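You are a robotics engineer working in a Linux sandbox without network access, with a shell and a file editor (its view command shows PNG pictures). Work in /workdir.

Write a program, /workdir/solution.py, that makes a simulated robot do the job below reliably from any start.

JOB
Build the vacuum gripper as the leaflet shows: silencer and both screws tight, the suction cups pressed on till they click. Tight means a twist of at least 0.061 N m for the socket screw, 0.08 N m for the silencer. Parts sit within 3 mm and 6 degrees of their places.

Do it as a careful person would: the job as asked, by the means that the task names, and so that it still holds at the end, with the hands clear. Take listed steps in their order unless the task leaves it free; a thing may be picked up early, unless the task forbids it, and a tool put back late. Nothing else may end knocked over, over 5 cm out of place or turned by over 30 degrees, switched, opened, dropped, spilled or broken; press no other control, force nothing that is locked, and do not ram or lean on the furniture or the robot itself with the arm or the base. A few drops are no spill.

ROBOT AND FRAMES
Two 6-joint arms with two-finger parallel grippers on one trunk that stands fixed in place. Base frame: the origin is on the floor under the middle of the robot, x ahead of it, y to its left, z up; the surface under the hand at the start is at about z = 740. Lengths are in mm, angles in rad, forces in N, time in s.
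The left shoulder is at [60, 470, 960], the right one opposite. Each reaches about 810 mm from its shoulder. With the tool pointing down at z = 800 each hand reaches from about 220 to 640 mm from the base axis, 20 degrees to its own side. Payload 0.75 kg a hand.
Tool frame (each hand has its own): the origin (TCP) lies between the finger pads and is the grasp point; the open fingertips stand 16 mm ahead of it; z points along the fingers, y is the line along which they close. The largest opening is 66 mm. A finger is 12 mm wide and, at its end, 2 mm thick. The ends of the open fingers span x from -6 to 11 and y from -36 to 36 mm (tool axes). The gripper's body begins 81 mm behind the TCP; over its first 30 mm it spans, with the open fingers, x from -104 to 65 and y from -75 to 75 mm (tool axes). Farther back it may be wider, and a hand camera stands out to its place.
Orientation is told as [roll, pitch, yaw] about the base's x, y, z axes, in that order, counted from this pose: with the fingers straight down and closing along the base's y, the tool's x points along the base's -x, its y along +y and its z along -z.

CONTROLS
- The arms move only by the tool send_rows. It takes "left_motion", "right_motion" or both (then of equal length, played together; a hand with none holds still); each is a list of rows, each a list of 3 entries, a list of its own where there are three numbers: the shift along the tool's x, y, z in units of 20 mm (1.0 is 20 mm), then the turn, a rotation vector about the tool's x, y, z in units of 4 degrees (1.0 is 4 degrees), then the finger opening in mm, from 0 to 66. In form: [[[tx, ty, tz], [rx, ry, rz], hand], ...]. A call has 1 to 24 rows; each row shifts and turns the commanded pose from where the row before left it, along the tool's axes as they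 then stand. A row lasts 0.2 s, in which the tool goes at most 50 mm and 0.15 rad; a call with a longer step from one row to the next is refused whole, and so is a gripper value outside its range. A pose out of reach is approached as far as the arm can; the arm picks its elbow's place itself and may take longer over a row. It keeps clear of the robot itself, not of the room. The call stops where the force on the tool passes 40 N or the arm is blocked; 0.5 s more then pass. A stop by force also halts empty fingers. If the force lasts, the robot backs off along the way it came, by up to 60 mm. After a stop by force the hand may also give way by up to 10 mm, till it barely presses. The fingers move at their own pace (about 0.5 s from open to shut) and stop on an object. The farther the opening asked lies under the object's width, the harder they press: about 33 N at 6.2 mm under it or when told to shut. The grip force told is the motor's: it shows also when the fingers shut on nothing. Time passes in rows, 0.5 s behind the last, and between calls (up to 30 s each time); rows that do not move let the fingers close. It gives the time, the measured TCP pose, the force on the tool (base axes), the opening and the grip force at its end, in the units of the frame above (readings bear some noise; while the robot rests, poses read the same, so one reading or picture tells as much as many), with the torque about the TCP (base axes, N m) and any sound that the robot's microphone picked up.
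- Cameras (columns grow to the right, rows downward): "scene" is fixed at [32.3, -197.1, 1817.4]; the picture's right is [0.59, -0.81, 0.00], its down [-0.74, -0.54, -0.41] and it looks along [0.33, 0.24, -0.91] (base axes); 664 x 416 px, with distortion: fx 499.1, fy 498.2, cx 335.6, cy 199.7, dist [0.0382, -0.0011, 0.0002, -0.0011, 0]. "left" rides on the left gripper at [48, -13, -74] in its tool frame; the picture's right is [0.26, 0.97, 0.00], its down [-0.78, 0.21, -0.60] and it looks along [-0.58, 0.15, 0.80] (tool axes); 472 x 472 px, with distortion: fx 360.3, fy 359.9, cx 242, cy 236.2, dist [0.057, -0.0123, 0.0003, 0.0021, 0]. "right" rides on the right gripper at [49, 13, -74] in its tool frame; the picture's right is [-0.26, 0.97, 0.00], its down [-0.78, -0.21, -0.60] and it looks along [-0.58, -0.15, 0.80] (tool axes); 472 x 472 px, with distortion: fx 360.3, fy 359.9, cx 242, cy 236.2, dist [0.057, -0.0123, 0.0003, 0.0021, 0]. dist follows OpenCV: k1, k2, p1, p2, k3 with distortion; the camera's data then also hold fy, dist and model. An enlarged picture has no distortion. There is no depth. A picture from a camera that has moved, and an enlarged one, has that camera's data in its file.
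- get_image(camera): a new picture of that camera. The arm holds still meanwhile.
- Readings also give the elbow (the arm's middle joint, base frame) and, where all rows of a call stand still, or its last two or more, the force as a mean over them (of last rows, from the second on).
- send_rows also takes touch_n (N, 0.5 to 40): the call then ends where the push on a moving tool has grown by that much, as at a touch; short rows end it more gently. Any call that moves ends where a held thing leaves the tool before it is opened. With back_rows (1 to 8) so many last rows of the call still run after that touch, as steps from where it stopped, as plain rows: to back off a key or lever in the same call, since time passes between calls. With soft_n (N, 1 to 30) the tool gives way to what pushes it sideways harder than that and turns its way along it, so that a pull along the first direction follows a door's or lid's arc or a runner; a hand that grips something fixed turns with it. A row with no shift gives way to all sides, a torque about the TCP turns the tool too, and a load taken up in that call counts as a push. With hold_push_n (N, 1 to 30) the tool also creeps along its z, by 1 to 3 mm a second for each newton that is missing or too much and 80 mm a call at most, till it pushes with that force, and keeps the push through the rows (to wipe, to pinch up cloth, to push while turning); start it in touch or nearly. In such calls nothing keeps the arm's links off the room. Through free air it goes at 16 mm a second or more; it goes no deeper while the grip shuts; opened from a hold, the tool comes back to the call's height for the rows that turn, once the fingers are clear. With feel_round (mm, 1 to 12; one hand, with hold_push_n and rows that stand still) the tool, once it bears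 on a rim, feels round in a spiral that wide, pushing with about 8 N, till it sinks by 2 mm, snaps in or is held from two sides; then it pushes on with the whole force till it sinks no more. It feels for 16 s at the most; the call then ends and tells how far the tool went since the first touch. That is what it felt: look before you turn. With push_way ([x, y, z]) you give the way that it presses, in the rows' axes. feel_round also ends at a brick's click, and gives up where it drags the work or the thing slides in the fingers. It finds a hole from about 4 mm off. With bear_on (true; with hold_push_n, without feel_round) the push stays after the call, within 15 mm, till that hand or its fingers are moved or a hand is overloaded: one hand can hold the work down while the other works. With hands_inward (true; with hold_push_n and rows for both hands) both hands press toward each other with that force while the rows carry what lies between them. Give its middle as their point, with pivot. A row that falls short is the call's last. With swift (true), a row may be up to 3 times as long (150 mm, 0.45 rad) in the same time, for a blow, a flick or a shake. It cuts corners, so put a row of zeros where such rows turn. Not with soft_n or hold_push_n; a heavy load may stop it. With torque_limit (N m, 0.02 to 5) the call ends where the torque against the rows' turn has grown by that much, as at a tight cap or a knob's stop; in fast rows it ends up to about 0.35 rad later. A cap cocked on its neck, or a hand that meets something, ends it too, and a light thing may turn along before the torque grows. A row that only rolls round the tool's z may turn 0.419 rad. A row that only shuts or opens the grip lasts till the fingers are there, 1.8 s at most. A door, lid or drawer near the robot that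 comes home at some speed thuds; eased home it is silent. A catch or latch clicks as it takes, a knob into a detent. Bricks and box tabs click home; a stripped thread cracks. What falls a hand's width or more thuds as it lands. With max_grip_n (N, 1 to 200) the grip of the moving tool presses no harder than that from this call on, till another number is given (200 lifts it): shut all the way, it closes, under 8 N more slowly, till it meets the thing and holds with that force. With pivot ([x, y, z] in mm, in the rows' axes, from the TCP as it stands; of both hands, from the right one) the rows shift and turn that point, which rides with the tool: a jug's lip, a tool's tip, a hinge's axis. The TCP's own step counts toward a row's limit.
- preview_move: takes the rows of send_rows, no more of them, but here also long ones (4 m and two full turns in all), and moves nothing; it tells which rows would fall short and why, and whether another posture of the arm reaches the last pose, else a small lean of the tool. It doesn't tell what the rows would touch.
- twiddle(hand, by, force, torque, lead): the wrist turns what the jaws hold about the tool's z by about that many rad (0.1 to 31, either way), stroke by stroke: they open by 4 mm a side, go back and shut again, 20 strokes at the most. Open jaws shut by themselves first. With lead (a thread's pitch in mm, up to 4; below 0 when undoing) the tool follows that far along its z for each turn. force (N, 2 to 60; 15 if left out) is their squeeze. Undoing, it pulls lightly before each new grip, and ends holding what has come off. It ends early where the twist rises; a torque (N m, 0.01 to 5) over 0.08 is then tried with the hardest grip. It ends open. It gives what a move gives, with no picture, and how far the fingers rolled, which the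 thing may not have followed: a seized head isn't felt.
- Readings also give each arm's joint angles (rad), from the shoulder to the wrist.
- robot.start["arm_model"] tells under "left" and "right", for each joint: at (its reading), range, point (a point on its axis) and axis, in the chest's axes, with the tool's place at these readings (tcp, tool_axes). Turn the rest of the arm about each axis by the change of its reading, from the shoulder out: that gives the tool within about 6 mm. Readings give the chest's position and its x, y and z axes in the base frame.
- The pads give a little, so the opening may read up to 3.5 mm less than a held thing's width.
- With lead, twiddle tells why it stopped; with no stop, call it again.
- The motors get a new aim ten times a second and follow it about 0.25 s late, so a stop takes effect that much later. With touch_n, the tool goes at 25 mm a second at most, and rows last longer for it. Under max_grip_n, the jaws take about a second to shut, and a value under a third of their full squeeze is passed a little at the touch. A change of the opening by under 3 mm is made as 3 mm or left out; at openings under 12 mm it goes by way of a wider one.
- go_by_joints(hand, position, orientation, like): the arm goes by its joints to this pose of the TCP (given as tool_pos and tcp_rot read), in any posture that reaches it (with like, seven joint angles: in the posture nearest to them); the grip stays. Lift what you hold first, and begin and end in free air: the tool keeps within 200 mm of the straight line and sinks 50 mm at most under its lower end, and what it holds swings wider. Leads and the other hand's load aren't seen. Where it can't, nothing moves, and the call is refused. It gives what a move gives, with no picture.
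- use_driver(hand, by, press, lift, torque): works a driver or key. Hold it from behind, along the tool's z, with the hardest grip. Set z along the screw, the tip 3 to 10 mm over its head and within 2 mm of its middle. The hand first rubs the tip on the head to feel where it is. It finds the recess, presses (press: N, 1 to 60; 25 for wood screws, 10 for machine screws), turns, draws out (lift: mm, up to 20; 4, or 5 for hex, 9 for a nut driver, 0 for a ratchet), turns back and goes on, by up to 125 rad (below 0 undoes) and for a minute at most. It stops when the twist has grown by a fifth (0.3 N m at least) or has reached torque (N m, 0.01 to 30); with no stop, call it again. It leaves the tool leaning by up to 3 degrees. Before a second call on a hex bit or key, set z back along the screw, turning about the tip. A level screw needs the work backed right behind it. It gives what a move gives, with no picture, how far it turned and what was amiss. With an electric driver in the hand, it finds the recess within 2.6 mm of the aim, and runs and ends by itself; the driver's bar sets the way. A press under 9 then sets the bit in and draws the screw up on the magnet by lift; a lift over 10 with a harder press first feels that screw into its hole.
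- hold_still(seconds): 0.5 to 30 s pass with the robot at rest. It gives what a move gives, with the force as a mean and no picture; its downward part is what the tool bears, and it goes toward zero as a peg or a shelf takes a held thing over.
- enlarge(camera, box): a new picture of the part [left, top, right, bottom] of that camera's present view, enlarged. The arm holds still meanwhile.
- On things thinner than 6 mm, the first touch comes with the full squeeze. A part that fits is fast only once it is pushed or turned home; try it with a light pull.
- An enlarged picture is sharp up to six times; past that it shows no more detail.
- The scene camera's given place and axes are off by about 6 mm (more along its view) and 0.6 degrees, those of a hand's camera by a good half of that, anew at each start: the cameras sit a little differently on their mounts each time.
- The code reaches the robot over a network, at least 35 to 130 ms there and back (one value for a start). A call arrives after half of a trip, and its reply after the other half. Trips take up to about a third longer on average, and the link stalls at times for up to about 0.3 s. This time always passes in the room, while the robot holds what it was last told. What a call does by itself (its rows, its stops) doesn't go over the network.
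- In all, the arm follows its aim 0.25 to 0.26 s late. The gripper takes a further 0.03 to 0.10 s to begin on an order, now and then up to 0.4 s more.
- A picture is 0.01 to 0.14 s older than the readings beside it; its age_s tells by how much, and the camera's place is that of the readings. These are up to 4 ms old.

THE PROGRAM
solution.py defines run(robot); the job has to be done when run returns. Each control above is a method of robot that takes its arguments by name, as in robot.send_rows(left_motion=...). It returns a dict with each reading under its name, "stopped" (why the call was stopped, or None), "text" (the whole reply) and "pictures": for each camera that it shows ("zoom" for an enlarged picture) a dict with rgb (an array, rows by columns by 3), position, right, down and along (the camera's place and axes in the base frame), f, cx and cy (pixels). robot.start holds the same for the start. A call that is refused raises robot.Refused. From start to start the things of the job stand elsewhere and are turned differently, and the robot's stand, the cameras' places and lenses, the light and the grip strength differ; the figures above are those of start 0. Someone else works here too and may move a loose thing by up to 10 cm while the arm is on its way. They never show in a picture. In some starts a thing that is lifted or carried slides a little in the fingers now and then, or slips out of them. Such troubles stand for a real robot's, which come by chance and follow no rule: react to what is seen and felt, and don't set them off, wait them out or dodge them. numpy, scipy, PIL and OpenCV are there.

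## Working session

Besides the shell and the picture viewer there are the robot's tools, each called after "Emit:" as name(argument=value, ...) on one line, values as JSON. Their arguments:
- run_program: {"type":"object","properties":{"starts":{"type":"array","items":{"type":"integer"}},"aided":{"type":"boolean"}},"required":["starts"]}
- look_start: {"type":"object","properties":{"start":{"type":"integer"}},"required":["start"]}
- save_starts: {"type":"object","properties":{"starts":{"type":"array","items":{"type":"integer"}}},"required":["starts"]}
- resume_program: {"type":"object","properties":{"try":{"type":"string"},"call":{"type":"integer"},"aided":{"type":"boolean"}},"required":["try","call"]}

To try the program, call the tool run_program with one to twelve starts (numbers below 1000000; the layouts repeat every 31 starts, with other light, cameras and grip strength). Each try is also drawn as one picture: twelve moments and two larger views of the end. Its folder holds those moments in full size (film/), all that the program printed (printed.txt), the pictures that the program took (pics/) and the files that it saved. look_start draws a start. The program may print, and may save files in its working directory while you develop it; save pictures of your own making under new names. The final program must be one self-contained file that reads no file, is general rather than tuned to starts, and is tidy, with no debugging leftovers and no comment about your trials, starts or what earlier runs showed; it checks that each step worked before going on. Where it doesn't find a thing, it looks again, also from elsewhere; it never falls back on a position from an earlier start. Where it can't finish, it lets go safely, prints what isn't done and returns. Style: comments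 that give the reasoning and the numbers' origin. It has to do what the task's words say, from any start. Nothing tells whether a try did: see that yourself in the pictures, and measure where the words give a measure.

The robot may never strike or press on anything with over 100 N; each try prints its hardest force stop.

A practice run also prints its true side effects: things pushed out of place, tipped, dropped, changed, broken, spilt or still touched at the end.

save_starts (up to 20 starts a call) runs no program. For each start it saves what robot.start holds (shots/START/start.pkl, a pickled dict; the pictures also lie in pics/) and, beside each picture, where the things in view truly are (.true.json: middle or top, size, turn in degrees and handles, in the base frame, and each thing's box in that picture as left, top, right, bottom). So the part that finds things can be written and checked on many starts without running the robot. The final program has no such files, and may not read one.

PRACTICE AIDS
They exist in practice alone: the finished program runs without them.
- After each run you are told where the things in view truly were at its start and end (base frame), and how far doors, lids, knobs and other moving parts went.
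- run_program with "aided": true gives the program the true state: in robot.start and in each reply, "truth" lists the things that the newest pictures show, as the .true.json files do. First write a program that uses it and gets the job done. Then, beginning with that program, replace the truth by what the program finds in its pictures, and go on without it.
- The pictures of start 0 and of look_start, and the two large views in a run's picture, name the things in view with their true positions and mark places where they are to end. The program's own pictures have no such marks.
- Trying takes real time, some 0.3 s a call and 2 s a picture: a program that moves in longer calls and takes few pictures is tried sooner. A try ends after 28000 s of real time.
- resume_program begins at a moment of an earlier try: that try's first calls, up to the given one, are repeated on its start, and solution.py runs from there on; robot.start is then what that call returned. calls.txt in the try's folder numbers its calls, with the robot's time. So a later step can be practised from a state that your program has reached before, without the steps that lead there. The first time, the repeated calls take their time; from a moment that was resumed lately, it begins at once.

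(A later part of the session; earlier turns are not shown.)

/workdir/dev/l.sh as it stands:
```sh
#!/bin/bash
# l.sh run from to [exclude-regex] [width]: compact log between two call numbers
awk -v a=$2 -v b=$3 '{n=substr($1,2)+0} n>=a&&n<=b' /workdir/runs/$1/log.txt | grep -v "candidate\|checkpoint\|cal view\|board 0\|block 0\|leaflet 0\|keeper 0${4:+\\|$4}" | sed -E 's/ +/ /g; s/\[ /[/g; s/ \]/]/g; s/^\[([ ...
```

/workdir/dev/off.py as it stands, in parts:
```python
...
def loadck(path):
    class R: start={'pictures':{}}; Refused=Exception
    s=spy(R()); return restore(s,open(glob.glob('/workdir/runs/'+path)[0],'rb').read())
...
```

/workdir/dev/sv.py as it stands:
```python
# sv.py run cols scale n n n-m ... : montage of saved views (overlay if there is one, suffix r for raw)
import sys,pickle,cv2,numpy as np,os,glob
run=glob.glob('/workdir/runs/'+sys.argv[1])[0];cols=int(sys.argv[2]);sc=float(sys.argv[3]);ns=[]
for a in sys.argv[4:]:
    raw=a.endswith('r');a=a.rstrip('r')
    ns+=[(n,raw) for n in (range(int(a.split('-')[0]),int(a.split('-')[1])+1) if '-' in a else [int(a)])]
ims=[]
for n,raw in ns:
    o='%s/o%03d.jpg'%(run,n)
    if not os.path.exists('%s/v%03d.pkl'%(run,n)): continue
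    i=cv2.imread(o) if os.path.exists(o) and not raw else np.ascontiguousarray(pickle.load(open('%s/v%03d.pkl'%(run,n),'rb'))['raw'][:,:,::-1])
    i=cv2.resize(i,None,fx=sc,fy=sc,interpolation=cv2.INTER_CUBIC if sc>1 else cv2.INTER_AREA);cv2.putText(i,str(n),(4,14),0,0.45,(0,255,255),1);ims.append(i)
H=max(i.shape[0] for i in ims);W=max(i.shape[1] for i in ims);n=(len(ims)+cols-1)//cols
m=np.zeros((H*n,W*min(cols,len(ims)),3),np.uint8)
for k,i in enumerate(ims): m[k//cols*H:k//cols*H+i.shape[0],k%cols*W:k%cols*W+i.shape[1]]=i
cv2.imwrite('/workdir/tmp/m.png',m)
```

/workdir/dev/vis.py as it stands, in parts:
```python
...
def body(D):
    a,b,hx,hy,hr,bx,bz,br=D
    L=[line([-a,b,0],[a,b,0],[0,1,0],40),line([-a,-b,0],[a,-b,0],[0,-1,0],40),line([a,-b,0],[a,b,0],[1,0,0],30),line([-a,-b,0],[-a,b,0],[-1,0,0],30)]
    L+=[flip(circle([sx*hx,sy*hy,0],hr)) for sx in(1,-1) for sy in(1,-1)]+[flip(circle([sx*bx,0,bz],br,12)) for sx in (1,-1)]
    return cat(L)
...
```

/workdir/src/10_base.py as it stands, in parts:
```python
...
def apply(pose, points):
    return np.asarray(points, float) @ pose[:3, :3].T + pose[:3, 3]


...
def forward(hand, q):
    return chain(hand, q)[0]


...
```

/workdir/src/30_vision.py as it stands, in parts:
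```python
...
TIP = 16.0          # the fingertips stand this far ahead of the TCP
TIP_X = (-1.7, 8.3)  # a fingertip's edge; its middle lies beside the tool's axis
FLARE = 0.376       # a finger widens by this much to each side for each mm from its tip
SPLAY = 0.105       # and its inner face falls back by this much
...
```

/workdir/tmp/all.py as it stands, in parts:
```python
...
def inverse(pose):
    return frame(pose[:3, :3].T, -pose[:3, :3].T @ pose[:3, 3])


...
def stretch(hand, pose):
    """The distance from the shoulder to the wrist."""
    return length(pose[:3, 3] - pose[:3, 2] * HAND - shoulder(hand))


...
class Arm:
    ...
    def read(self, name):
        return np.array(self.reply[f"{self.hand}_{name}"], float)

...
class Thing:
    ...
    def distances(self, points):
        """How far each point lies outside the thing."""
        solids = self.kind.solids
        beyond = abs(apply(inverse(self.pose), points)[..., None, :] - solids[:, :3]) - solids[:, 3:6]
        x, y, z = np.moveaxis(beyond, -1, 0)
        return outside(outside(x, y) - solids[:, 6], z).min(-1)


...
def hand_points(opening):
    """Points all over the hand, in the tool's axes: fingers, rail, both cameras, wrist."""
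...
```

```bash
cd /workdir && dev/l.sh 028_start2 255 275; echo; dev/l.sh 028_start7 560 582; echo; dev/l.sh 028_start14 638 660; echo;  dev/l.sh 028_start28 55 75;  dev/l.sh 028_start28 128 145
```

```text
257v52 sight [0.66 0.32 0.05] [-0.05 0.43 -0.34 0.] 85 0.92 0.84 [479. -152. 812.] t0 y-126.0
257v52 MOVE stem right [521. -69. 766.] -> [410. -155. 812.] w 12.5 cost 4.1 pick 24/575 [0.4 1.1 -1.3] put 24/417 [-0.5 0.7 1.3]
260v54 sight [-0.85 0.87 0.06] [-0.34 0.87 -0.9 0.] 111 0.94 0.94 [522. -65. 766.] t0 y-84.0
271v54 at grasp [0.18 2.79 3.79]
271v54 TROUBLE the hand did not get to the stem
272v54 > send_ro r 1 [532.4, -64.8, 789.4] F [10.3, 6.5, 0.4] Tz 0.23 w 36.8 0.0 {'stopped': 'stopped in row 1 (right hand): the force on the tool pas
272v54 Traceback (most recent call last):
272v54 END

560v77 stroke 6.7 [0.03 0.07 0.05 0.05 -0.03 -0.02 -0.02 0.04 0.07] idle 0.025 w 6.8 [-0.9 0.9 0.6] [395. 124. 799.] t0 y-104.0
562v77 MOVE suction cup right [238. -243. 755.] -> [428. 46. 844.] w 30 cost 9.1 pick 15/245 [0.7 0.3 -1.4] put 72/544 [-1.5 1.1 -1.1]
566v79 sight [-1.26 -0.04 -0.02] [0.1 0.47 -0.48 0.] 155 1.00 0.99 [239. -240. 754.] t87 y14.0
569v79 > send_ro r 2 [241.3, -242.3, 771.2] F [-0.4, -1.6, 1.6] Tz 0.05 w 45.9 0.1 {'right hand out of reach, approached as far as the arm can': "row 
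571v79 > send_ro r 2 [241.3, -242.2, 771.0] F [-0.4, -1.5, 2.7] Tz 0.07 w 45.9 0.0 {'right hand out of reach, approached as far as the arm can': "row 
572v79 > send_ro r 2 [241.4, -242.1, 771.0] F [-0.4, -0.6, 2.3] Tz 0.1 w 45.9 0.1 {'right hand out of reach, approached as far as the arm can': "row 1
573v79 > send_ro r 2 [241.4, -242.0, 771.0] F [-0.1, -2.1, 1.6] Tz 0.04 w 45.9 0.0 {'right hand out of reach, approached as far as the arm can': "row 
574v79 > send_ro r 2 [241.5, -241.9, 771.0] F [-0.2, -2.0, 1.6] Tz 0.05 w 45.9 0.1 {'right hand out of reach, approached as far as the arm can': "row 
575v79 > send_ro r 2 [241.6, -241.9, 770.9] F [-1.1, -1.3, 2.4] Tz 0.06 w 45.9 0.0 {'right hand out of reach, approached as far as the arm can': "row 
576v79 > send_ro r 2 [241.8, -241.4, 771.1] F [1.0, 0.1, 1.5] Tz 0.08 w 45.9 0.1 {'right hand out of reach, approached as far as the arm can': "row 1 
578v79 > send_ro r 2 [241.7, -241.5, 771.0] F [0.0, -1.1, 1.4] Tz 0.05 w 45.9 0.0 {'right hand out of reach, approached as far as the arm can': "row 1
578v79 at grasp [4. 2.25 0.94]
578v79 TROUBLE the hand did not get to the suction cup

638v76 stroke 6.5 [0.09 0.09 0.06 0.07 0.03 0.05 0.04 0.07 0.1] idle -0.005 w 7.0 [-0.1 1.2 2.] [495. -124. 799.] t0 y-134.0
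640v76 MOVE suction cup right [608. -81. 754.] -> [350. -120. 754.] RELAY w 31 cost 11.5 pick 32/579 [0.5 0.8 2.2] put 32/547 [-0.3 1.6 -0.5]
644v78 sight [-0.92 -0.98 -0.01] [0.08 0.44 -0.12 -0.] 92 0.77 0.98 [603. -75. 754.] t0 y-97.0
656v78 at grasp [-3.14 -1.09 2.52]
656v78 TROUBLE the hand did not get to the suction cup

57v26 calib body [500.97 46.58] yaw 89.37 n 13 rms 0.48 tips [-0.37 0.31 0.35 0.24 0.1 0.59]
57v26 left [0.76 0.1 -0.01 -0.88 -2.59 0.4] [1.49 -4.81 -0.26]
57v26 right [-1.64 -0.05 -0.21 2.58 0.85 0.06] [-3.08 -0.4 2.76]
57v26 mat at ends [np.int64(1100), np.int64(16)]
57v26 MOVE silencer left [594. 48. 760.] -> [410. 20. 760.] RELAY w 19 cost 11.0 pick 32/584 [0.4 0.9 2.3] put 32/529 [-0.7 1. -1.5]
60v28 sight [-0.94 0.62 -0.] [0.17 -0.06 -0.64 -0.] 70 1.00 0.98 [588. 52. 761.] t0 y76.0
71v28 at grasp [-2.75 1.9 3.34]
71v28 TROUBLE the hand did not get to the silencer
128v54 MOVE silencer left [594. 47. 760.] -> [410. 20. 760.] RELAY w 19 cost 11.2 pick 40/584 [0.7 0.9 1.9] put 40/550 [-0.8 1.2 -1.3]
131v56 sight [-0.71 0.93 -0.02] [-0.27 -0.24 -0.38 0.] 74 0.99 0.98 [588. 52. 761.] t0 y76.0
143v56 at grasp [-4.26 2.15 4.02]
143v56 TROUBLE the hand did not get to the silencer
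```

```bash
cd /workdir && cat dev/ansend.py; python3 dev/ansend.py 028_start2 256-271
```

```text
import sys,pickle,numpy as np
exec(open('/workdir/src/10_base.py').read())
np.set_printoptions(precision=1,suppress=True,linewidth=170)
def sends(run):
    f=open('/workdir/runs/%s/sends.pkl'%run,'rb'); L=[]
    while True:
        try: L.append(pickle.load(f))
        except EOFError: return L
if __name__=='__main__':
    L=sends(sys.argv[1]); prev={}
    R=[tuple(map(int,r.split('-'))) for r in sys.argv[2:]]
    for n,h,aim,q,way,F,T,w in L:
        if h in prev and any(a<=n<=b for a,b in R):
            pa,pq=prev[h]
            print(n,h[0],'way',''.join('-0+'[int(v)+1] for v in way),'daim',(aim-pa)[[0,1,2,4]]*1000,'dq',(q-pq)[[0,1,2,4]]*1000,'lead',(aim-q)[[0,1,2,4]]*1000,'p',forward(h,q)[:3,3],'F',F)
        prev[h]=aim,q
256 r way ----++ daim [ -14.7 -118.7   -0.9   93.1] dq [-10.8 -97.9   7.1  85.9] lead [ -4.1 -35.2  -4.9  -6. ] p [ 477.3 -159.6  871. ] F [ 0.4  0.8 -3.7]
258 r way ++++-- daim [  41.9  540.9 -770.9  453.3] dq [  34.6  506.  -788.6  462.3] lead [  3.1  -0.3  12.7 -15. ] p [526.4 -73.7 827.8] F [-0.2 -1.   1.7]
261 r way ++-+-- daim [ 17.2  84.  -27.4 -69.6] dq [ 10.9  73.8 -15.7 -62.2] lead [  9.4  10.    1.  -22.5] p [526.7 -66.  790.2] F [-5.1 -4.7  4.2]
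262 r way ++---+ daim [-1.1  0.5 -4.   4. ] dq [ 2.   1.7  0.5 -8.3] lead [  6.3   8.8  -3.5 -10.1] p [527.2 -65.  789. ] F [ 0.  -4.6  5.2]
263 r way ++-++- daim [0.3 0.  0.5 4.3] dq [ 0.3  0.3 -0.6  1.2] lead [ 6.2  8.4 -2.4 -7. ] p [527.  -65.  788.9] F [ 0.1 -5.   5.6]
264 r way ++-++- daim [ 0.   0.3 -0.6  0.7] dq [-0.1  1.4 -2.2  3.1] lead [ 6.4  7.4 -0.8 -9.4] p [526.7 -64.9 788.8] F [ 1.6 -6.9  7.5]
265 r way ++-++- daim [-0.   1.1 -2.2  2.2] dq [ 0.1  1.4 -2.9  4.5] lead [  6.3   7.1  -0.1 -11.7] p [526.3 -64.9 788.8] F [ 3.6 -5.7  9.9]
266 r way ++--+- daim [-0.   1.4 -2.9  2.9] dq [-0.1  4.2 -8.3  7.1] lead [  6.4   4.2   5.3 -15.9] p [526.3 -64.7 788.7] F [ 6.1 -4.6 11.1]
267 r way ++--++ daim [-0.1  3.9 -8.3  7.5] dq [-0.2  3.1 -5.4  5. ] lead [  6.5   5.1   2.4 -13.4] p [526.3 -64.8 788.4] F [ 6.6 -4.5 13.9]
268 r way ++--+- daim [-0.1  2.6 -5.4  4.9] dq [0.3 0.1 0.2 0.2] lead [ 6.1  7.7 -3.2 -8.7] p [526.1 -64.7 788.3] F [10.1 -4.  15.9]
269 r way ++--+- daim [ 0.  -0.1  0.2 -0.1] dq [ 0.3 -1.2  3.5 -3.8] lead [ 5.9  8.9 -6.5 -4.9] p [526.1 -64.7 788. ] F [ 8.8 -5.7 16.4]
270 r way ++--+- daim [ 0.1 -1.6  3.5 -3.3] dq [ 0.1 -0.1  0.2  0.2] lead [ 5.9  7.4 -3.2 -8.5] p [526.  -64.7 788. ] F [14.7 -2.5 18.4]
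271 r way ++--+- daim [ 0.  -0.1  0.2 -0.1] dq [ 0.  -1.2  2.9 -1.6] lead [ 5.9  8.4 -5.9 -7. ] p [525.7 -64.7 787.9] F [27.7  2.6 21.4]
```

```bash
cd /workdir && ls runs/028_start2/*.pkl | grep ck; sed -n 20,60p dev/off.py; python3 dev/sv.py '028_start2' 2 1.3 53 54
```

```text
runs/028_start2/ck_j_186.pkl
runs/028_start2/ck_j_211.pkl
runs/028_start2/ck_j_233.pkl
runs/028_start2/ck_j_257.pkl
runs/028_start2/ck_j_57.pkl
runs/028_start2/ck_j_93.pkl
    for k,i in enumerate(ims): m[k//cols*H:k//cols*H+i.shape[0],k%cols*W:k%cols*W+i.shape[1]]=i if i.ndim==3 else i[...,None]
    cv2.imwrite('/workdir/tmp/%s.png'%name,m)
def loadck(path):
    class R: start={'pictures':{}}; Refused=Exception
    s=spy(R()); return restore(s,open(glob.glob('/workdir/runs/'+path)[0],'rb').read())
def loadrun(run):
    c=loadck(run+'/ck_cal*'); T,ns=pickle.load(open(glob.glob('/workdir/runs/%s/truth.pkl'%run)[0],'rb'))
    A={a.hand:a for a in c.arms}; V={}
    for f in sorted(glob.glob('/workdir/runs/%s/v*.pkl'%run)):
        n=int(f[-7:-4]); V[n]=loadview(run,n,A[pickle.load(open(f,'rb'))['hand']])
    return c,T,ns,V
def firstck(run):
    fs=glob.glob('/workdir/runs/%s/ck_j_*.pkl'%run); return min(fs,key=lambda f:int(f.split('_')[-1][:-4]))[len('/workdir/runs/'):]
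def jobviews(run,ck=None,ns=range(1,27)):
    job=loadck(run+'/ck_j_%d.pkl'%ck if ck else firstck(run)); A={a.hand:a for a in job.arms}
    return job,[loadview(run,n,A[pickle.load(open(glob.glob('/workdir/runs/%s/v%03d.pkl'%(run,n))[0],'rb'))['hand']]) for n in ns]
def vinfo(run,n): return pickle.load(open(glob.glob('/workdir/runs/%s/v%03d.pkl'%(run,n))[0],'rb'))
```

View /workdir/tmp/m.png

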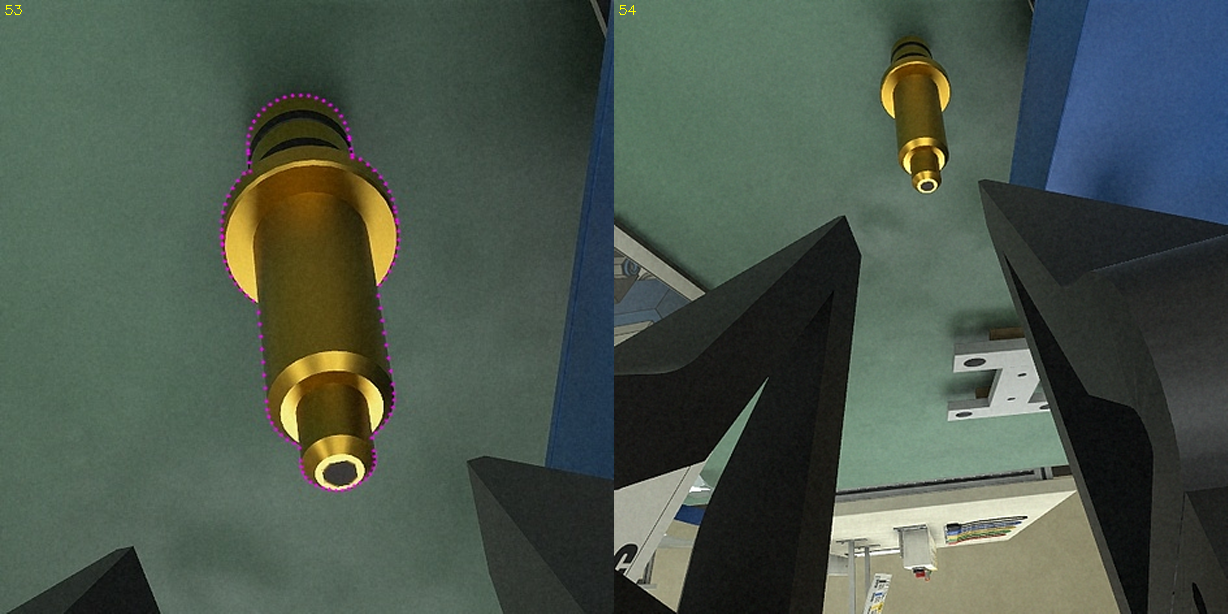

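```bash
cd /workdir && grep -n "TIP_X\|FLARE\|SPLAY\|^TIP\|def finger_corners" -A1 src/10_base.py src/30_vision.py | head -40; cat > tmp/t8.py <<'EOF'
exec(open('/workdir/dev/off.py').read())
def sends(run):
    f=open('/workdir/runs/%s/sends.pkl'%run,'rb'); L=[]
    while True:
        try: L.append(pickle.load(f))
        except EOFError: return L
def dense(opening):
    P=[]
    for up in np.arange(0,86,1.0):
        d=min(up,69)
        for flare,y in ((FLARE,SPLAY*d),(0.21,0.9+0.3*d)):
            P+=[(x,s*(opening/2+y),TIP-up) for x in np.linspace(TIP_X[0]-flare*d,TIP_X[1]+flare*d,15) for s in (1,-1)]
    return np.r_[P,hand_points(round(opening))]
for run,ck,ns in (('028_start2',257,(261,262,265,271)),('028_start14',640,(645,646,650,656)),('028_start28',57,(61,62,65,71)),('028_start28',74,(132,133,136,143))):
    try: job=loadck(run+'/ck_j_%d.pkl'%ck)
    except IndexError: print(glob.glob('/workdir/runs/%s/ck*'%run)); continue
    A={a.hand:a for a in job.arms}
    for n,h,aim,q,way,F,T,w in sends(run):
        if n in ns:
            tool=forward(h,q+A[h].offsets); P=dense(w); W=apply(tool,P)
            out=[]
            for t in job.bench.things:
                d=t.distances(W)
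                if d.min()<8: out.append('%s %.1f at %s'%(t.kind.name,d.min(),P[d.argmin()].round(0)))
            print(run,n,'w %.1f'%w,'F',F,out)
EOF
python3 tmp/t8.py
```

```text
src/30_vision.py:5:TIP = 16.0          # the fingertips stand this far ahead of the TCP
src/30_vision.py:6:TIP_X = (-1.7, 8.3)  # a fingertip's edge; its middle lies beside the tool's axis
src/30_vision.py:7:FLARE = 0.376       # a finger widens by this much to each side for each mm from its tip
src/30_vision.py:8:SPLAY = 0.105       # and its inner face falls back by this much
src/30_vision.py-9-
--
src/30_vision.py:11:def finger_corners(opening, side):
src/30_vision.py-12-    """The corners of a hull around one finger, in the tool's axes."""
--
src/30_vision.py:17:                    for x in (TIP_X[0] - spread, TIP_X[1] + spread) for y in (inner, outer)]
src/30_vision.py-18-    return np.array(corners)
--
src/30_vision.py:214:        edges += [straight_edge((TIP_X[0] + 1, side * y, TIP), (TIP_X[1] - 1, side * y, TIP), UP, 8),
src/30_vision.py:215:                  flank(TIP_X[0], y, -FLARE, SPLAY, (-1, 0, 0)),
src/30_vision.py:216:                  flank(TIP_X[1], y + 0.9, 0.21, 0.3, (1, 0, 1))]
src/30_vision.py-217-    edges = np.concatenate(edges)
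028_start2 261 w 27.6 F [-5.1 -4.7  4.2] ['body 3.7 at [ -8.  24. -15.]', 'stem 4.6 at [ 5. 14. 16.]']
028_start2 262 w 27.6 F [ 0.  -4.6  5.2] ['body 3.7 at [ -9.  25. -17.]', 'stem 3.8 at [ 6. 14. 16.]']
028_start2 265 w 26.2 F [ 3.6 -5.7  9.9] ['body 3.6 at [ -9.  24. -17.]', 'stem 4.1 at [ 6. 13. 16.]']
028_start2 271 w 24.6 F [27.7  2.6 21.4] ['body 3.7 at [ -9.  23. -17.]', 'stem 3.9 at [ 6. 12. 16.]']
028_start14 645 w 37.8 F [-1.8 -1.4  1.1] []
028_start14 646 w 37.8 F [-6.6 -5.2  4.4] ['suction cup 2.4 at [ -1. -19.  16.]']
028_start14 650 w 37.2 F [6.6 2.4 8.5] ['suction cup 1.9 at [ -2. -18.  16.]']
028_start14 656 w 36.8 F [ 6.4  3.9 15.6] ['suction cup 2.3 at [ -0. -18.  16.]']
028_start28 61 w 25.9 F [-7.7  5.5  5.3] ['silencer 1.4 at [ 0. 13. 16.]']
028_start28 62 w 25.6 F [-7.5  6.1  6.2] ['silencer 1.4 at [-1. 13. 16.]']
028_start28 65 w 25.6 F [-0.3  1.9 12.6] ['silencer 1.0 at [-1. 13. 16.]']
028_start28 71 w 24.5 F [14.8 -3.9 19.7] ['silencer 1.0 at [-2. 12. 16.]']
['/workdir/runs/028_start28/ck_j_1014.pkl', '/workdir/runs/028_start28/ck_j_933.pkl', '/workdir/runs/028_start28/ck_j_145.pkl', '/workdir/runs/028_start28/ck_j_1230.pkl', '/workdir/runs/028_start28/ck_j_340.pkl', '/workdir/runs/028_start28/ck_j_456.pkl', '/workdir/runs/028_start28/ck_j_432.pkl', '/workdir/runs/028_start28/ck_j_861.pkl', '/workdir/runs/028_start28/ck_j_478.pkl', '/workdir/runs/028_start28/ck_j_708.pkl', '/workdir/runs/028_start28/ck_j_73.pkl', '/workdir/runs/028_start28/ck_j_57.pkl', '/workdir/runs/028_start28/ck_j_389.pkl', '/workdir/runs/028_start28/ck_j_411.pkl', '/workdir/runs/028_start28/ck_j_1176.pkl', '/workdir/runs/028_start28/ck_j_910.pkl', '/workdir/runs/028_start28/ck_j_886.pkl', '/workdir/runs/028_start28/ck_j_240.pkl', '/workdir/runs/028_start28/ck_j_221.pkl', '/workdir/runs/028_start28/ck_j_1068.pkl',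 '/workdir/runs/028_start28/ck_j_364.pkl', '/workdir/runs/028_start28/ck_j_505.pkl', '/workdir/runs/028_start28/ck_j_1122.pkl', '/workdir/runs/028_start28/ck_j_959.pkl']
```

```bash
cd /workdir && sed -n 11,18p src/30_vision.py; cat > tmp/t9.py <<'EOF'
exec(open('/workdir/tmp/t8.py').read().split('for run,ck')[0])
for run,ck,ns in (('028_start2',257,(262,271)),('028_start14',640,(646,656)),('028_start28',57,(62,71)),('028_start28',73,(133,143))):
    job=loadck(run+'/ck_j_%d.pkl'%ck)
    A={a.hand:a for a in job.arms}
    for n,h,aim,q,way,F,T,w in sends(run):
        if n in ns:
            tool=forward(h,q+A[h].offsets); P=dense(w); W=apply(tool,P)
            out=[]
            for t in job.bench.things:
                d=t.distances(W)
                if d.min()<20: out.append('%s %.1f at %s'%(t.kind.name,d.min(),P[d.argmin()].round(0)))
            print(run,n,'w %.1f'%w,'Ftool',(tool[:3,:3].T@F).round(),out)
            # body's top edge in the tool's axes
            E=np.concatenate([np.linspace((72*a,52*b,0),(72*c,52*d,0),60) for a,b,c,d in ((1,1,1,-1),(1,-1,-1,-1),(-1,-1,-1,1),(-1,1,1,1))])
            E=apply(inverse(tool)@job.bench.body.pose,E); E=E[(abs(E[:,0])<45)&(abs(E[:,1])<75)]
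            if n==ns[0]: print('   x, y-w/2, up:',[tuple(int(round(v)) for v in (e[0],abs(e[1])-w/2,16-e[2])) for e in E[::3]])
EOF
python3 tmp/t9.py
```

```text
def finger_corners(opening, side):
    """The corners of a hull around one finger, in the tool's axes."""
    corners = []
    for z, spread, inner, outer in ((TIP, 0, 0, 1), (-42, 22, 5, 24), (-53, 27, 5, 25),
                                    (-60, 25, 5, 25), (-74, 17, 6, 25)):
        corners += [(x, side * (opening / 2 + y), z)
                    for x in (TIP_X[0] - spread, TIP_X[1] + spread) for y in (inner, outer)]
    return np.array(corners)
028_start2 262 w 27.6 Ftool [ 2.  1. -7.] ['body 3.7 at [ -9.  25. -17.]', 'stem 3.8 at [ 6. 14. 16.]']
   x, y-w/2, up: [(-43, 7, 16), (-37, 8, 19), (-30, 10, 22), (-24, 11, 25), (-17, 12, 28), (-11, 14, 31), (-4, 15, 34), (2, 17, 37), (9, 18, 39), (15, 19, 42), (22, 21, 45), (29, 22, 48), (35, 24, 51), (42, 25, 54)]
028_start2 271 w 24.6 Ftool [ -6. -28. -21.] ['body 3.7 at [ -9.  23. -17.]', 'stem 3.9 at [ 6. 12. 16.]']
028_start14 646 w 37.8 Ftool [-4. -4. -8.] ['body 10.1 at [-13. -36. -38.]', 'silencer 16.2 at [-105.  -24. -119.]', 'stem 12.0 at [-55. -24. -98.]', 'keeper 19.5 at [-28. -26. -65.]', 'screw 16.6 at [-30. -75. -78.]', 'suction cup 2.4 at [ -1. -19.  16.]']
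   x, y-w/2, up: [(36, 55, 16), (37, 52, 16), (31, 49, 19), (25, 46, 23), (20, 43, 27), (14, 40, 30), (8, 38, 34), (2, 35, 37), (-3, 32, 41), (-9, 29, 45), (-15, 27, 48), (-21, 24, 52), (-26, 21, 55), (-32, 18, 59), (-38, 16, 63), (-44, 13, 66)]
028_start14 656 w 36.8 Ftool [ 13.   4. -10.] ['body 10.3 at [-13. -36. -39.]', 'silencer 17.1 at [-105.  -24. -119.]', 'stem 12.0 at [-55. -24. -98.]', 'keeper 19.4 at [-30. -75. -78.]', 'screw 16.7 at [-30. -75. -78.]', 'suction cup 2.3 at [ -0. -18.  16.]']
028_start28 62 w 25.6 Ftool [ -4.   5. -10.] ['body 8.3 at [-11.  26. -26.]', 'silencer 1.4 at [-1. 13. 16.]']
   x, y-w/2, up: [(-44, 5, 57), (-38, 8, 54), (-33, 11, 50), (-27, 14, 47), (-21, 17, 43), (-16, 20, 39), (-10, 22, 36), (-4, 25, 32), (1, 28, 28), (7, 31, 25), (13, 34, 21), (18, 37, 18), (24, 40, 14), (30, 43, 10), (35, 46, 7), (41, 48, 3)]
028_start28 71 w 24.5 Ftool [ 18. -12. -12.] ['body 8.1 at [-11.  26. -26.]', 'silencer 1.0 at [-2. 12. 16.]']
028_start28 133 w 25.6 Ftool [ -2.   6. -10.] ['body 9.2 at [-12.  28. -32.]', 'silencer 0.0 at [-0. 13. 16.]']
   x, y-w/2, up: [(-45, 24, 69), (-44, 18, 68), (-43, 15, 67), (-38, 17, 63), (-32, 18, 58), (-27, 20, 53), (-22, 21, 49), (-16, 23, 44), (-11, 24, 40), (-5, 26, 35), (0, 27, 30), (6, 29, 26), (11, 30, 21), (17, 32, 17), (22, 33, 12), (28, 35, 7), (33, 37, 3), (39, 38, -2), (44, 40, -6)]
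028_start28 143 w 24.1 Ftool [ 15.  -6. -18.] ['body 9.6 at [-12.  27. -32.]', 'silencer 0.1 at [-2. 12. 16.]']
```

```bash
cd /workdir; grep "^\[569\|^\[578" runs/028_start7/log.txt | cut -c100-500; dev/l.sh 028_start7 579 650 'candidate|board|block|leaflet' | cut -c1-150| head -14; dev/l.sh 028_start5 57 180
```

```text
ht hand out of reach, approached as far as the arm can': "row 1 (row 1: the arm would meet the robot's body; short by 3.0 mm and 0.017 rad)"}
t hand out of reach, approached as far as the arm can': "row 1 (row 1: the arm would meet the robot's body; short by 4.0 mm and 0.017 rad)"}


635v105 MOVE suction cup right [237. -243. 755.] -> [428. 46. 844.] w 30 cost 10.2 pick 15/245 [0.7 0.3 -1.4] put 72/544 [-1.5 1.1 -1.1]
638v107 sight [-0.19 0.26 0.01] [-0.15 0.45 -0.3 0.] 154 1.00 0.99 [239. -240. 754.] t87 y14.0
57v26 calib body [441.58 147.59] yaw 89.97 n 12 rms 0.74 tips [-0.12 0.55 -0.25 0.28 0.09 0.05]
57v26 left [-0.37 0.02 -0.18 1.61 1.31 -0.85] [2.93 1.71 -0.44]
57v26 right [-0.08 -0.18 0.23 -0.47 1.64 -2.53] [-1.21 0.8 -5.52]
57v26 mat at ends [np.int64(858), np.int64(24)]
57v26 MOVE silencer right [546. -89. 761.] -> [442. 36. 808.] w 19 cost 0.4 pick 24/546 [-0.3 0.8 0.7] put 24/554 [0. 0.8 -0.1]
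60v28 sight [0.84 -1.26 0.05] [-0.24 -0.01 -0.12 -0.] 95 1.00 0.99 [550. -87. 761.] t0 y115.0
64v28 at grasp [0.18 -0.7 0.45]
65v28 width 17.6 24.5 [0.36 -0.97 0.46]
68v29 hold [0. 0.1 -0.8] 0deg 57 0.93 [442.6 35.7 836.2] [445. 38. 836.] t0 y159.0
69v30 body [0.88 0.6 0.12] 32 0.91
73v30 hover [0.62 -0.61 3.53]
74v30 sink 3 [-0.62 0.02 -3.37] [-0.6 0.1 8.8] 17.6
78v31 sight [-0.57 -0.32 -0.04] [-0.73 -0.63 1.26 0.] 97 1.00 0.98 [445. 38. 809.] t0 y158.0
78v31 tighten left lean 0.06 half 1.20 cost 3.6
81v32 body [-0.47 0.06 0.13] 55 0.98
87v32 hover [0.58 -0.03 2.41]
90v32 took [3.54 1.42 2.61] 17.6
100v33 stroke 0.1 [0.04 0.01 -0. 0.03 -0.03 0. -0. -0.01 -0.04] idle 0.004 w 17.6 [-0.9 1.4 0.7] [445. 36. 812.] t0 y109.0
104v33 hover [-0.23 0.29 4.35]
107v33 took [-1.58 2.36 5.63] 0.0
110v34 stroke 0.1 None idle 0.004 w 26.0 [1.8 1.9 4.] [435. 53. 801.] t91 y22.0
114v34 hover [-0.18 0.37 2.54]
117v34 took [1.53 1.59 3.21] 0.0
120v35 stroke 0.1 None idle 0.004 w 26.0 [-0.5 -0.4 5.2] [435. 53. 801.] t91 y22.0
124v35 hover [0.03 0.45 4.95]
127v35 took [-2.05 -0.24 0.35] 0.0
130v36 stroke 0.1 None idle 0.004 w 26.0 [4. -1. 8.6] [435. 53. 801.] t91 y22.0
135v36 hover [0.02 1.01 3.81]
138v36 took [-1.1 1.98 3.63] 0.0
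140v36 TROUBLE the silencer does not get tight
142v36 tighten left lean 0.06 half 1.20 cost 3.6
144v37 body [-0.55 0.02 -0.15] 56 1.00
148v37 took [2.18 -0.62 -2.13] 0.0
151v38 stroke 0.0 None idle 0.000 w 26.0 [-1.6 -1.5 13.3] [435. 53. 801.] t91 y22.0
154v38 hover [-0.69 -0.08 3.28]
157v38 took [1.83 1.35 1.34] 0.0
160v39 stroke 0.0 None idle 0.000 w 26.0 [-0.7 3.4 7.7] [435. 53. 801.] t91 y22.0
164v39 hover [0.43 -0.52 3.38]
167v39 took [2.69 1.07 5.88] 0.0
170v40 stroke 0.0 None idle 0.000 w 26.0 [-1.5 1.7 1.9] [435. 53. 801.] t91 y22.0
173v40 took [1.95 -0.27 -4.54] 0.0
175v40 TROUBLE the silencer is not in its hole
```

```bash
cd /workdir && python3 dev/ansend.py 028_start5 81-92 99-108 | cut -c1-175; python3 - <<'EOF'
exec(open('/workdir/dev/ansend.py').read().split("if __name__")[0])
for n,h,aim,q,way,F,T,w in sends('028_start5'):
    if n in (87,90): print(q.round(3).tolist(), stretch(h,forward(h,q)), stretch(h,forward(h,aim)))
EOF
```

```text
82 l way -+++-- daim [ -4.2  27.5  38.  -65.6] dq [ -3.3  21.9  15.7 -43.7] lead [ -2.1   7.3  14.4 -26.8] p [444.   33.6 845.1] F [ 0.7 -1.   2.3]
83 l way -+++-- daim [-0.3 -4.1 -5.4  8.8] dq [-0.1  0.4  0.2 -0.1] lead [ -2.3   2.8   8.8 -17.9] p [444.   33.7 844.8] F [0.3 0.3 1.9]
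84 l way -+++-- daim [0. 0. 0. 0.] dq [ 0.1  2.9  5.5 -5.4] lead [ -2.4  -0.1   3.4 -12.5] p [443.2  33.9 841.5] F [-6.2  7.1 -0.5]
85 l way -++--+ daim [ -0.1   8.6  12.  -19.9] dq [-0.8 12.8 -0.5 -9.4] lead [ -1.7  -4.3  15.9 -22.9] p [444.6  34.5 834.4] F [-3.7  1.8  1.3]
86 l way ++--++ daim [  4.7   7.4 -25.5  18.6] dq [ 0.7  1.8 -5.7 -0.1] lead [ 2.3  1.3 -3.9 -4.3] p [445.4  33.5 835.1] F [ 1.3 -1.5  1.2]
87 l way ++--+- daim [ 0.1  1.8 -3.9  2.8] dq [ 1.2  0.5 -2.9  6.8] lead [ 1.2  2.6 -4.9 -8.3] p [445.2  34.2 835.6] F [0.5 0.7 0.8]
88 l way 0++0-0 daim [ -1.2   6.4  19.  -15.3] dq [ 0.2 -0.6 17.5 -9.2] lead [ -0.2   9.6  -3.4 -14.4] p [442.9  35.8 830.7] F [ 2.4 -2.2  2.3]
89 l way 000000 daim [  0.2 -28.8   6.4  -0.6] dq [ 0.   0.8 -0.5  6.1] lead [ -0.  -19.9   3.5 -21.1] p [442.1  36.7 830.3] F [ 2.  -2.9 -0.5]
90 l way 000000 daim [0. 0. 0. 0.] dq [-0.1 -0.4  0.7 -1.1] lead [  0.1 -19.6   2.7 -20.1] p [442.2  36.7 830.3] F [ 5.1 -4.9  1.8]
91 l way 000000 daim [0. 0. 0. 0.] dq [-0.2 -0.6  0.9 -0.8] lead [  0.3 -18.9   1.8 -19.3] p [442.3  36.8 830.4] F [ 4.2 -3.9 -1.8]
92 l way 000000 daim [0. 0. 0. 0.] dq [ 0.1 -0.5 -3.1  3.1] lead [  0.2 -18.4   4.9 -22.4] p [442.6  36.7 831.6] F [ 3.6 -3.   0.5]
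99 l way 000000 daim [0. 0. 0. 0.] dq [ 0.2  0.   3.1 -4.9] lead [ -0.1 -17.3  10.3 -22.1] p [443.5  35.3 833.9] F [ 5.6 -7.5  4. ]
101 l way 000000 daim [0. 0. 0. 0.] dq [ 0.8 -0.6  8.  -5.7] lead [ -0.9 -16.7   2.3 -16.4] p [442.8  35.9 831.9] F [ 5.2 -6.1  0. ]
102 l way 000000 daim [0. 0. 0. 0.] dq [ 0.4 -1.1  4.9 -0.5] lead [ -1.3 -15.6  -2.6 -15.9] p [441.5  36.2 831. ] F [-3.2  3.6 -1.3]
103 l way ---+-+ daim [ -4.2 -32.6  -5.4  -6.8] dq [ -2.9  -8.5 -13.6   4.2] lead [ -2.6 -39.8   5.6 -26.9] p [444.4  33.7 840. ] F [ 0.8 -0.3 -1.3]
104 l way --+--- daim [ 0.  -1.4 13.1 -0.9] dq [ -1.6  -2.9  14.1 -11.5] lead [ -0.9 -38.3   4.6 -16.3] p [444.4  35.1 837.5] F [ 7.6 -8.7 -0.3]
105 l way 0++0-0 daim [  0.9  49.6  11.9 -11.9] dq [ -0.2   9.5   6.6 -13.7] lead [  0.2   1.8  10.  -14.5] p [445.2  36.1 830.2] F [-0.1 -0.7  2.1]
106 l way 000000 daim [ -0.2 -20.8  -7.   -0.5] dq [ 0.5  0.6  0.5 -4.8] lead [ -0.5 -19.7   2.5 -10.2] p [445.9  35.7 829.8] F [ 2.1 -2.1 -0.5]
107 l way 000000 daim [0. 0. 0. 0.] dq [ 0.3  0.3  7.2 -2.9] lead [ -0.8 -19.9  -4.7  -7.2] p [445.4  37.1 827.5] F [ 3.7 -3.4 -0.3]
108 l way 000000 daim [0. 0. 0. 0.] dq [-0.  -0.3  0.5 -0.3] lead [ -0.8 -19.7  -5.2  -6.9] p [445.1  36.9 827.5] F [ 3.7 -4.9 -0.7]
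[0.858, 0.91, 0.871, -0.033, 1.287, 0.464] 571.7165158949855 572.2042006836137
[0.858, 0.91, 0.888, -0.03, 1.283, 0.464] 569.9121686078876 569.6319249834276
```

```bash
cd /workdir && dev/l.sh 028_start28 933 958 'xx' 250; python3 dev/ansend.py 028_start28 946-957 | cut -c1-175
```

```text
933v150 sight [0.05 0.13 0.] [0.43 0.01 0.41 -0.] 118 0.95 0.99 [529. 102. 844.] t0 y-159.0
933v150 MOVE suction cup right [358. -183. 761.] -> [468. 99. 844.] w 30 cost 2.0 pick 40/543 [0.2 1.7 0.2] put 40/569 [-0.2 0.6 -2.8]
937v152 sight [0.26 -0.79 0.01] [-0.46 -0.37 -0.35 -0.] 104 0.91 0.98 [355. -182. 762.] t0 y65.0
940v152 at grasp [-0.48 0.08 -0.69]
941v152 width 23.0 33.5 [-1.09 -0.5 -1.58]
943v152 > send_ro r 24 [358.7, -175.3, 978.7] F [-0.7, -0.5, -3.3] Tz -0.04 w 23.0 33.5 {'right hand out of reach, approached as far as the arm can': 'row 7 (row 7: joint 5 at its end (1 is at the shoulder); short by 6.0 mm and 0.0 rad)'}
944v152 > send_ro r 19 [360.9, -178.6, 981.2] F [4.3, 3.5, -0.3] Tz -0.04 w 23.0 33.1 {'right hand out of reach, approached as far as the arm can': 'row 1 (row 1: joint 5 at its end (1 is at the shoulder); short by 5.0 mm and 0.07 rad)'}
945v153 hold [0.2 0.1 -1.4] -3deg 66 0.81 [358.8 -185.1 980.8] [355. -184. 981.] t1 y69.0
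946v154 body [0. 0. 0.] 0 0.00
947v154 > send_ro r 24 [361.3, -177.2, 984.2] F [-3.9, -3.4, -3.6] Tz 0.02 w 23.0 32.5 {'right hand out of reach, approached as far as the arm can': 'row 3 (row 3: joint 5 at its end (1 is at the shoulder); short by 11.0 mm and 0.0 rad)'}
952v154 > send_ro r 5 [332.7, -85.7, 870.0] F [-6.1, -8.5, 0.2] Tz 0.0 w 23.0 32.8 {'right hand out of reach, approached as far as the arm can': 'row 4 (row 4: joint 5 at its end (1 is at the shoulder); short by 4.0 mm and 0.0 rad)'}
953v154 > send_ro r 17 [197.9, -327.2, 838.5] F [6.7, 5.8, -1.7] Tz -0.07 w 23.0 33.1 {'right hand out of reach, approached as far as the arm can': "row 7 (row 7: the arm would meet the robot's body; short by 41.0 mm and 0.035 rad)"}
954v154 > send_ro r 7 [316.6, -90.9, 805.6] F [6.1, 8.1, 1.4] Tz 0.03 w 23.0 33.5 {'stopped': 'stopped in row 7 (right hand): the force on the tool passed its limit at 51 N (the readings are from after the stop); the commanded pose is now the measure
954v154 PUT BACK stopped in row 7 (right hand): the force on the tool passed its limit at 51 N (the readings are from after the stop); the commanded pose is now the measured one
955v154 > send_ro r 6 [314.1, -93.0, 821.4] F [10.3, 13.5, -9.2] Tz 0.07 w 23.0 32.8 {'stops so far': '1, the hardest at 51 N'}
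956v155 hold [-0.2 -0. -0.6] -1deg 68 0.85 [314.2 -98.9 822.3] [309. -98. 823.] t5 y77.0
957v155 > send_ro r 23 [307.8, -101.8, 841.1] F [-3.6, -4.5, -0.1] Tz -0.02 w 23.0 33.1 {'stopped': 'stopped in row 4 (right hand): the arm was blocked; the commanded pose is now the measured one', 'right hand out of reach, approached as far as the a
957v155 TROUBLE stopped in row 4 (right hand): the arm was blocked; the commanded pose is now the measured one
958v155 > send_ro r 1 [307.3, -102.2, 841.7] F [0.1, 0.0, -1.1] Tz -0.05 w 37.1 0.0 {'heard': 'thud, thud, thud', 'stops so far': '2, the hardest at 51 N'}
948 r way ++-+-+ daim [-123.9  358.2 -594.1 1573.4] dq [ 50.4   0.2  67.5 -97.6] lead [ 139.9  573.5 -691.   131.2] p [ 344.2 -156.9  958.2] F [4.4 2.5 1.3]
949 r way ++-+++ daim [  41.3 -404.7  924.5 -507.4] dq [ 181.8  140.9  265.  -378.9] lead [ -0.6  27.9 -31.5   2.7] p [ 273.  -123.4  810. ] F [1.3 1.7 1.8]
950 r way -+-+++ daim [ -61.2   95.6 -333.4  246.3] dq [ -56.2  129.1 -360.3  263.6] lead [ -5.6  -5.6  -4.6 -14.6] p [ 323.8 -112.3  841.5] F [-6.7 -8.3  0.3]
951 r way ++-+++ daim [  22.3 -391.9  835.4 -445.3] dq [  10.9 -368.7  820.7 -439.6] lead [  5.8 -28.9  10.1 -20.2] p [ 252.  -220.5  818.1] F [ 4.2  5.2 -3.1]
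952 r way ++-+++ daim [   -2.9   664.7 -1408.6   765.9] dq [    2.4   493.1 -1169.2   643.9] lead [   0.5  142.7 -229.3  101.9] p [332.7 -85.7 870. ] F [-6.1 -8.5  0.2]
953 r way -+-+++ daim [-3146.1 -1060.4  2510.7 -1683.7] dq [  -2.8 -873.6 1723.6 -911.7] lead [-3142.8   -44.1   557.9  -670.2] p [ 197.9 -327.2  838.5] F [ 6.7  5.8 -1.7]
955 r way 0--+++ daim [ 3145.7   851.7 -2101.4  1448.8] dq [    2.7   872.2 -1526.1   773.9] lead [  0.1 -64.7 -17.4   4.8] p [314.1 -93.  821.4] F [10.3 13.5 -9.2]
```

```bash
cd /workdir && grep -c "out of reach" runs/028_start*/log.txt | tr '\n' ' '; grep -h "out of reach" runs/027_start*/log.txt | sed 's/.*arm can.://' | sed 's/[0-9]\+/N/g' | sort | uniq -c | sort -rn | head; cat src/10_base.py | sed -n 95,171p; cat src/50_survey.py
```

```text
runs/028_start1/log.txt:0 runs/028_start10/log.txt:0 runs/028_start11/log.txt:1 runs/028_start14/log.txt:0 runs/028_start2/log.txt:0 runs/028_start21/log.txt:0 runs/028_start27/log.txt:1 runs/028_start28/log.txt:8 runs/028_start4/log.txt:0 runs/028_start5/log.txt:0 runs/028_start7/log.txt:8 runs/028_start9/log.txt:0       1  'row N (row N: joint N at its end (N is at the shoulder); short by N.N mm and N.N rad)'}
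    """The shortest turn that takes direction a to direction b."""
    return turn_by(unit(np.cross(a, b)) * angle_between(a, b))


def between(a, b, share):
    """The pose that share of the way along the straight line from pose a to pose b."""
    turn = a[:3, :3] @ turn_by(share * turn_vector(a[:3, :3].T @ b[:3, :3]))
    return frame(turn, a[:3, 3] + share * (b[:3, 3] - a[:3, 3]))


def tool_turn(heading, tilt):
    """Tool axes with a level closing line and the fingers leaning by tilt toward heading."""
    return about_z(heading) @ about_y(-tilt) @ TOOL_DOWN


# ---------------------------------------------------------------------------------------------
# Arm kinematics. The lengths and ranges are those of robot.start["arm_model"]; its third joint
# has no range and is left out.
# ---------------------------------------------------------------------------------------------

SIDE = {"left": 1.0, "right": -1.0}
UPPER_ARM, ELBOW_CRANK, FOREARM, HAND = 305.85, 0.196, 300.0, 199.7
# The ranges less a margin for the readings' errors. The wrist stays bent to one side, since its
# two roll joints would flip over on the way to the other.
JOINT_LOW = np.array([-2.9, -1.7, 0.15, -2.85, 0.25, -2.85])
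JOINT_HIGH = np.array([2.9, 1.195, 3.0, 2.85, 2.05, 2.85])


def shoulder(hand):
    return np.array([60.0, 470.0 * SIDE[hand], 960.0])


def chain(hand, q):
    """The tool's pose, and a point on and the direction of each joint's axis."""
    mirror = -SIDE[hand]
    waist = about_z(mirror * q[0])
    start = shoulder(hand)
    elbow = start + waist @ about_y(q[1] + ELBOW_CRANK)[:, 2] * UPPER_ARM
    forearm = waist @ about_y(q[1] + q[2]) @ about_z(mirror * q[3])
    wrist = elbow + forearm[:, 2] * FOREARM
    tool = forearm @ about_y(q[4]) @ about_z(mirror * q[5])
    points = np.array([start, start, elbow, wrist, wrist, wrist])
    axes = np.array([mirror * UP, waist[:, 1], waist[:, 1], mirror * forearm[:, 2],
                     forearm[:, 1], mirror * tool[:, 2]])
    return frame(tool, wrist + tool[:, 2] * HAND), points, axes


def forward(hand, q):
    return chain(hand, q)[0]


def levers(hand, q):
    """How far the TCP goes for each rad of each joint (3 x 6)."""
    pose, points, axes = chain(hand, q)
    return np.cross(axes, pose[:3, 3] - points).T


def stretch(hand, pose):
    """The distance from the shoulder to the wrist."""
    return length(pose[:3, 3] - pose[:3, 2] * HAND - shoulder(hand))


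def backward(hand, pose):
    """The elbow-up joint angles for a tool pose; one out of reach gives the stretched arm."""
    mirror = -SIDE[hand]
    wrist = pose[:3, 3] - pose[:3, 2] * HAND - shoulder(hand)
    span = min(length(wrist), UPPER_ARM + FOREARM - 0.5)
    slope = np.arctan2(length(wrist[:2]), wrist[2])
    upper = slope - np.arccos((UPPER_ARM**2 + span**2 - FOREARM**2) / (2 * UPPER_ARM * span))
    fore = slope + np.arccos((FOREARM**2 + span**2 - UPPER_ARM**2) / (2 * FOREARM * span))
    rest = (about_z(bearing(wrist)) @ about_y(fore)).T @ pose[:3, :3]
    return np.array([mirror * bearing(wrist), upper - ELBOW_CRANK, fore - upper + ELBOW_CRANK,
                     mirror * np.arctan2(rest[1, 2], rest[0, 2]),
                     np.arccos(np.clip(rest[2, 2], -1, 1)),
                     mirror * np.arctan2(rest[2, 1], -rest[2, 0])])


# ---------------------------------------------------------------------------------------------
# Looking over the bench
# ---------------------------------------------------------------------------------------------

# Radius from the shoulder, angle toward the bench's middle, and the tool's tilt. The upper half of
# each picture is free of the fingers; these halves cover the bench from 170 to 830 mm out.
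SURVEY = ((390, 1.15, 0.0), (410, 0.65, 0.0), (520, 0.8, 0.2), (520, 0.25, 0.2), (400, 0.05, 0.0),
          (260, -0.05, -0.3), (260, 0.55, -0.3), (280, 1.1, -0.3))
HIGH = 1050.0  # a TCP height at which the fingers pass over everything, the leaflet included


def polar_pose(hand, radius, inward, tilt, z=HIGH):
    heading = -SIDE[hand] * inward
    place = shoulder(hand) + about_z(heading) @ (radius, 0, 0)
    return frame(tool_turn(heading, tilt), (place[0], place[1], z))


def parked(hand):
    return polar_pose(hand, 300, 0.1, 0.0)


def facing(arm, eye, target):
    """The tool pose that has its camera at eye, and the target above the fingers in the picture."""
    sight = arm.mount[:3, :3] @ unit((0, -0.3, 1))  # in the tool's axes
    way = unit(target - eye)
    tilt = np.arccos(min(-way[2] / np.hypot(sight[0], sight[2]), 1)) - np.arctan2(-sight[0], sight[2])
    turn = tool_turn(bearing(way) - bearing(tool_turn(0, tilt) @ sight), tilt)
    return frame(turn, eye - turn @ arm.mount[:3, 3])


def calibration_poses(arm, body):
    """Poses that show the body from unlike postures, so that the joints' offsets come apart."""
    target, base = body[:3, 3], shoulder(arm.hand)
    away = (target - base)[:2]
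    for around, short, z in ((0.42, 170, 1000), (0.12, 290, 985), (-0.36, 170, 1000),
                             (-0.2, 100, 1080), (0.1, 110, 1010)):
        radius = np.clip(length(away) - short, 230, 470)
        eye = base + about_z(bearing(away) + SIDE[arm.hand] * around) @ (radius, 0, 0)
        yield facing(arm, np.array([max(eye[0], 190), eye[1], z]), target)


def survey(arm, aside=0.0):
    views = []
    for radius, inward, tilt in SURVEY:
        arm.swing([polar_pose(arm.hand, radius, inward + aside, tilt)])
        views.append(arm.look())
    return views


def balance_on_table(arm, views):
    """Take out the camera's colour cast: the green mat, which fills the pictures, is the reference."""
    upper = np.concatenate([view.raw[:140:4, ::4].reshape(-1, 3) for view in views]) + 1.0
    ratios = np.log(upper / upper[:, 1:2])
    greenish = ratios[ratios[:, 0] + ratios[:, 2] < -0.2]
    arm.white_balance = (np.array([0.76, 1.0, 0.84]) / np.exp(np.median(greenish, 0))).astype(np.float32)


def calibrate(arms, views):
    """Calibrate both arms on the body, and return its pose. The new pictures join the views."""
    found = [(view, *seen) for view in views if (seen := spot_body(view))]
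    if not found:
        raise Trouble("the blue body is nowhere to be seen")
    view, _, in_camera = max(found, key=lambda item: item[1].count / length(item[2][:3, 3]))
    yaw = bearing((view.camera @ in_camera)[:3, 0])
    middle = view.on_level(view.pixels(in_camera[:3, 3]), BODY_TOP)
    calibration = Calibration(arms, frame(about_z(yaw), middle))
    for sighting in found:
        calibration.add(*sighting)
    for arm in arms:
        tips = fingertips_in_camera([view for view in views if view.arm is arm])
        if tips is not None:
            calibration.fingertips[arm] = tips
    calibration.solve()
    for arm in arms:
        for pose in calibration_poses(arm, calibration.body):
            arm.swing([pose])
            known = any(sighting[0] is arm for sighting in calibration.sightings)
            view = arm.look(calibration.body[:3, 3], 125 if known else 170)
            if seen := spot_body(view):
                calibration.add(view, *seen)
                if not known:
                    calibration.solve()
            log('cal view', seen and (seen[0].count, seen[0].share))  #DEV
            views.append(view)
        arm.swing([parked(arm.hand)], rest=0)
    calibration.solve()
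    return calibration.body


def toward_ejector(body, views):
    """The body's top looks the same after half a turn, but at one end the ejector hides the mat."""
    def mat_in_its_place(pose):
        spots = apply(pose, lattice((85, 125), (-10, 10), (-10, -10), 5))
        return sum(view.at(view.masks["mat"], pixels[view.shows(pixels)]).sum()
                   for view in views for pixels in [view.project(spots)])

    log('mat at ends', [mat_in_its_place(p) for p in (body, body @ frame(about_z(np.pi)))])  #DEV
    return min(body, body @ frame(about_z(np.pi)), key=mat_in_its_place)
```

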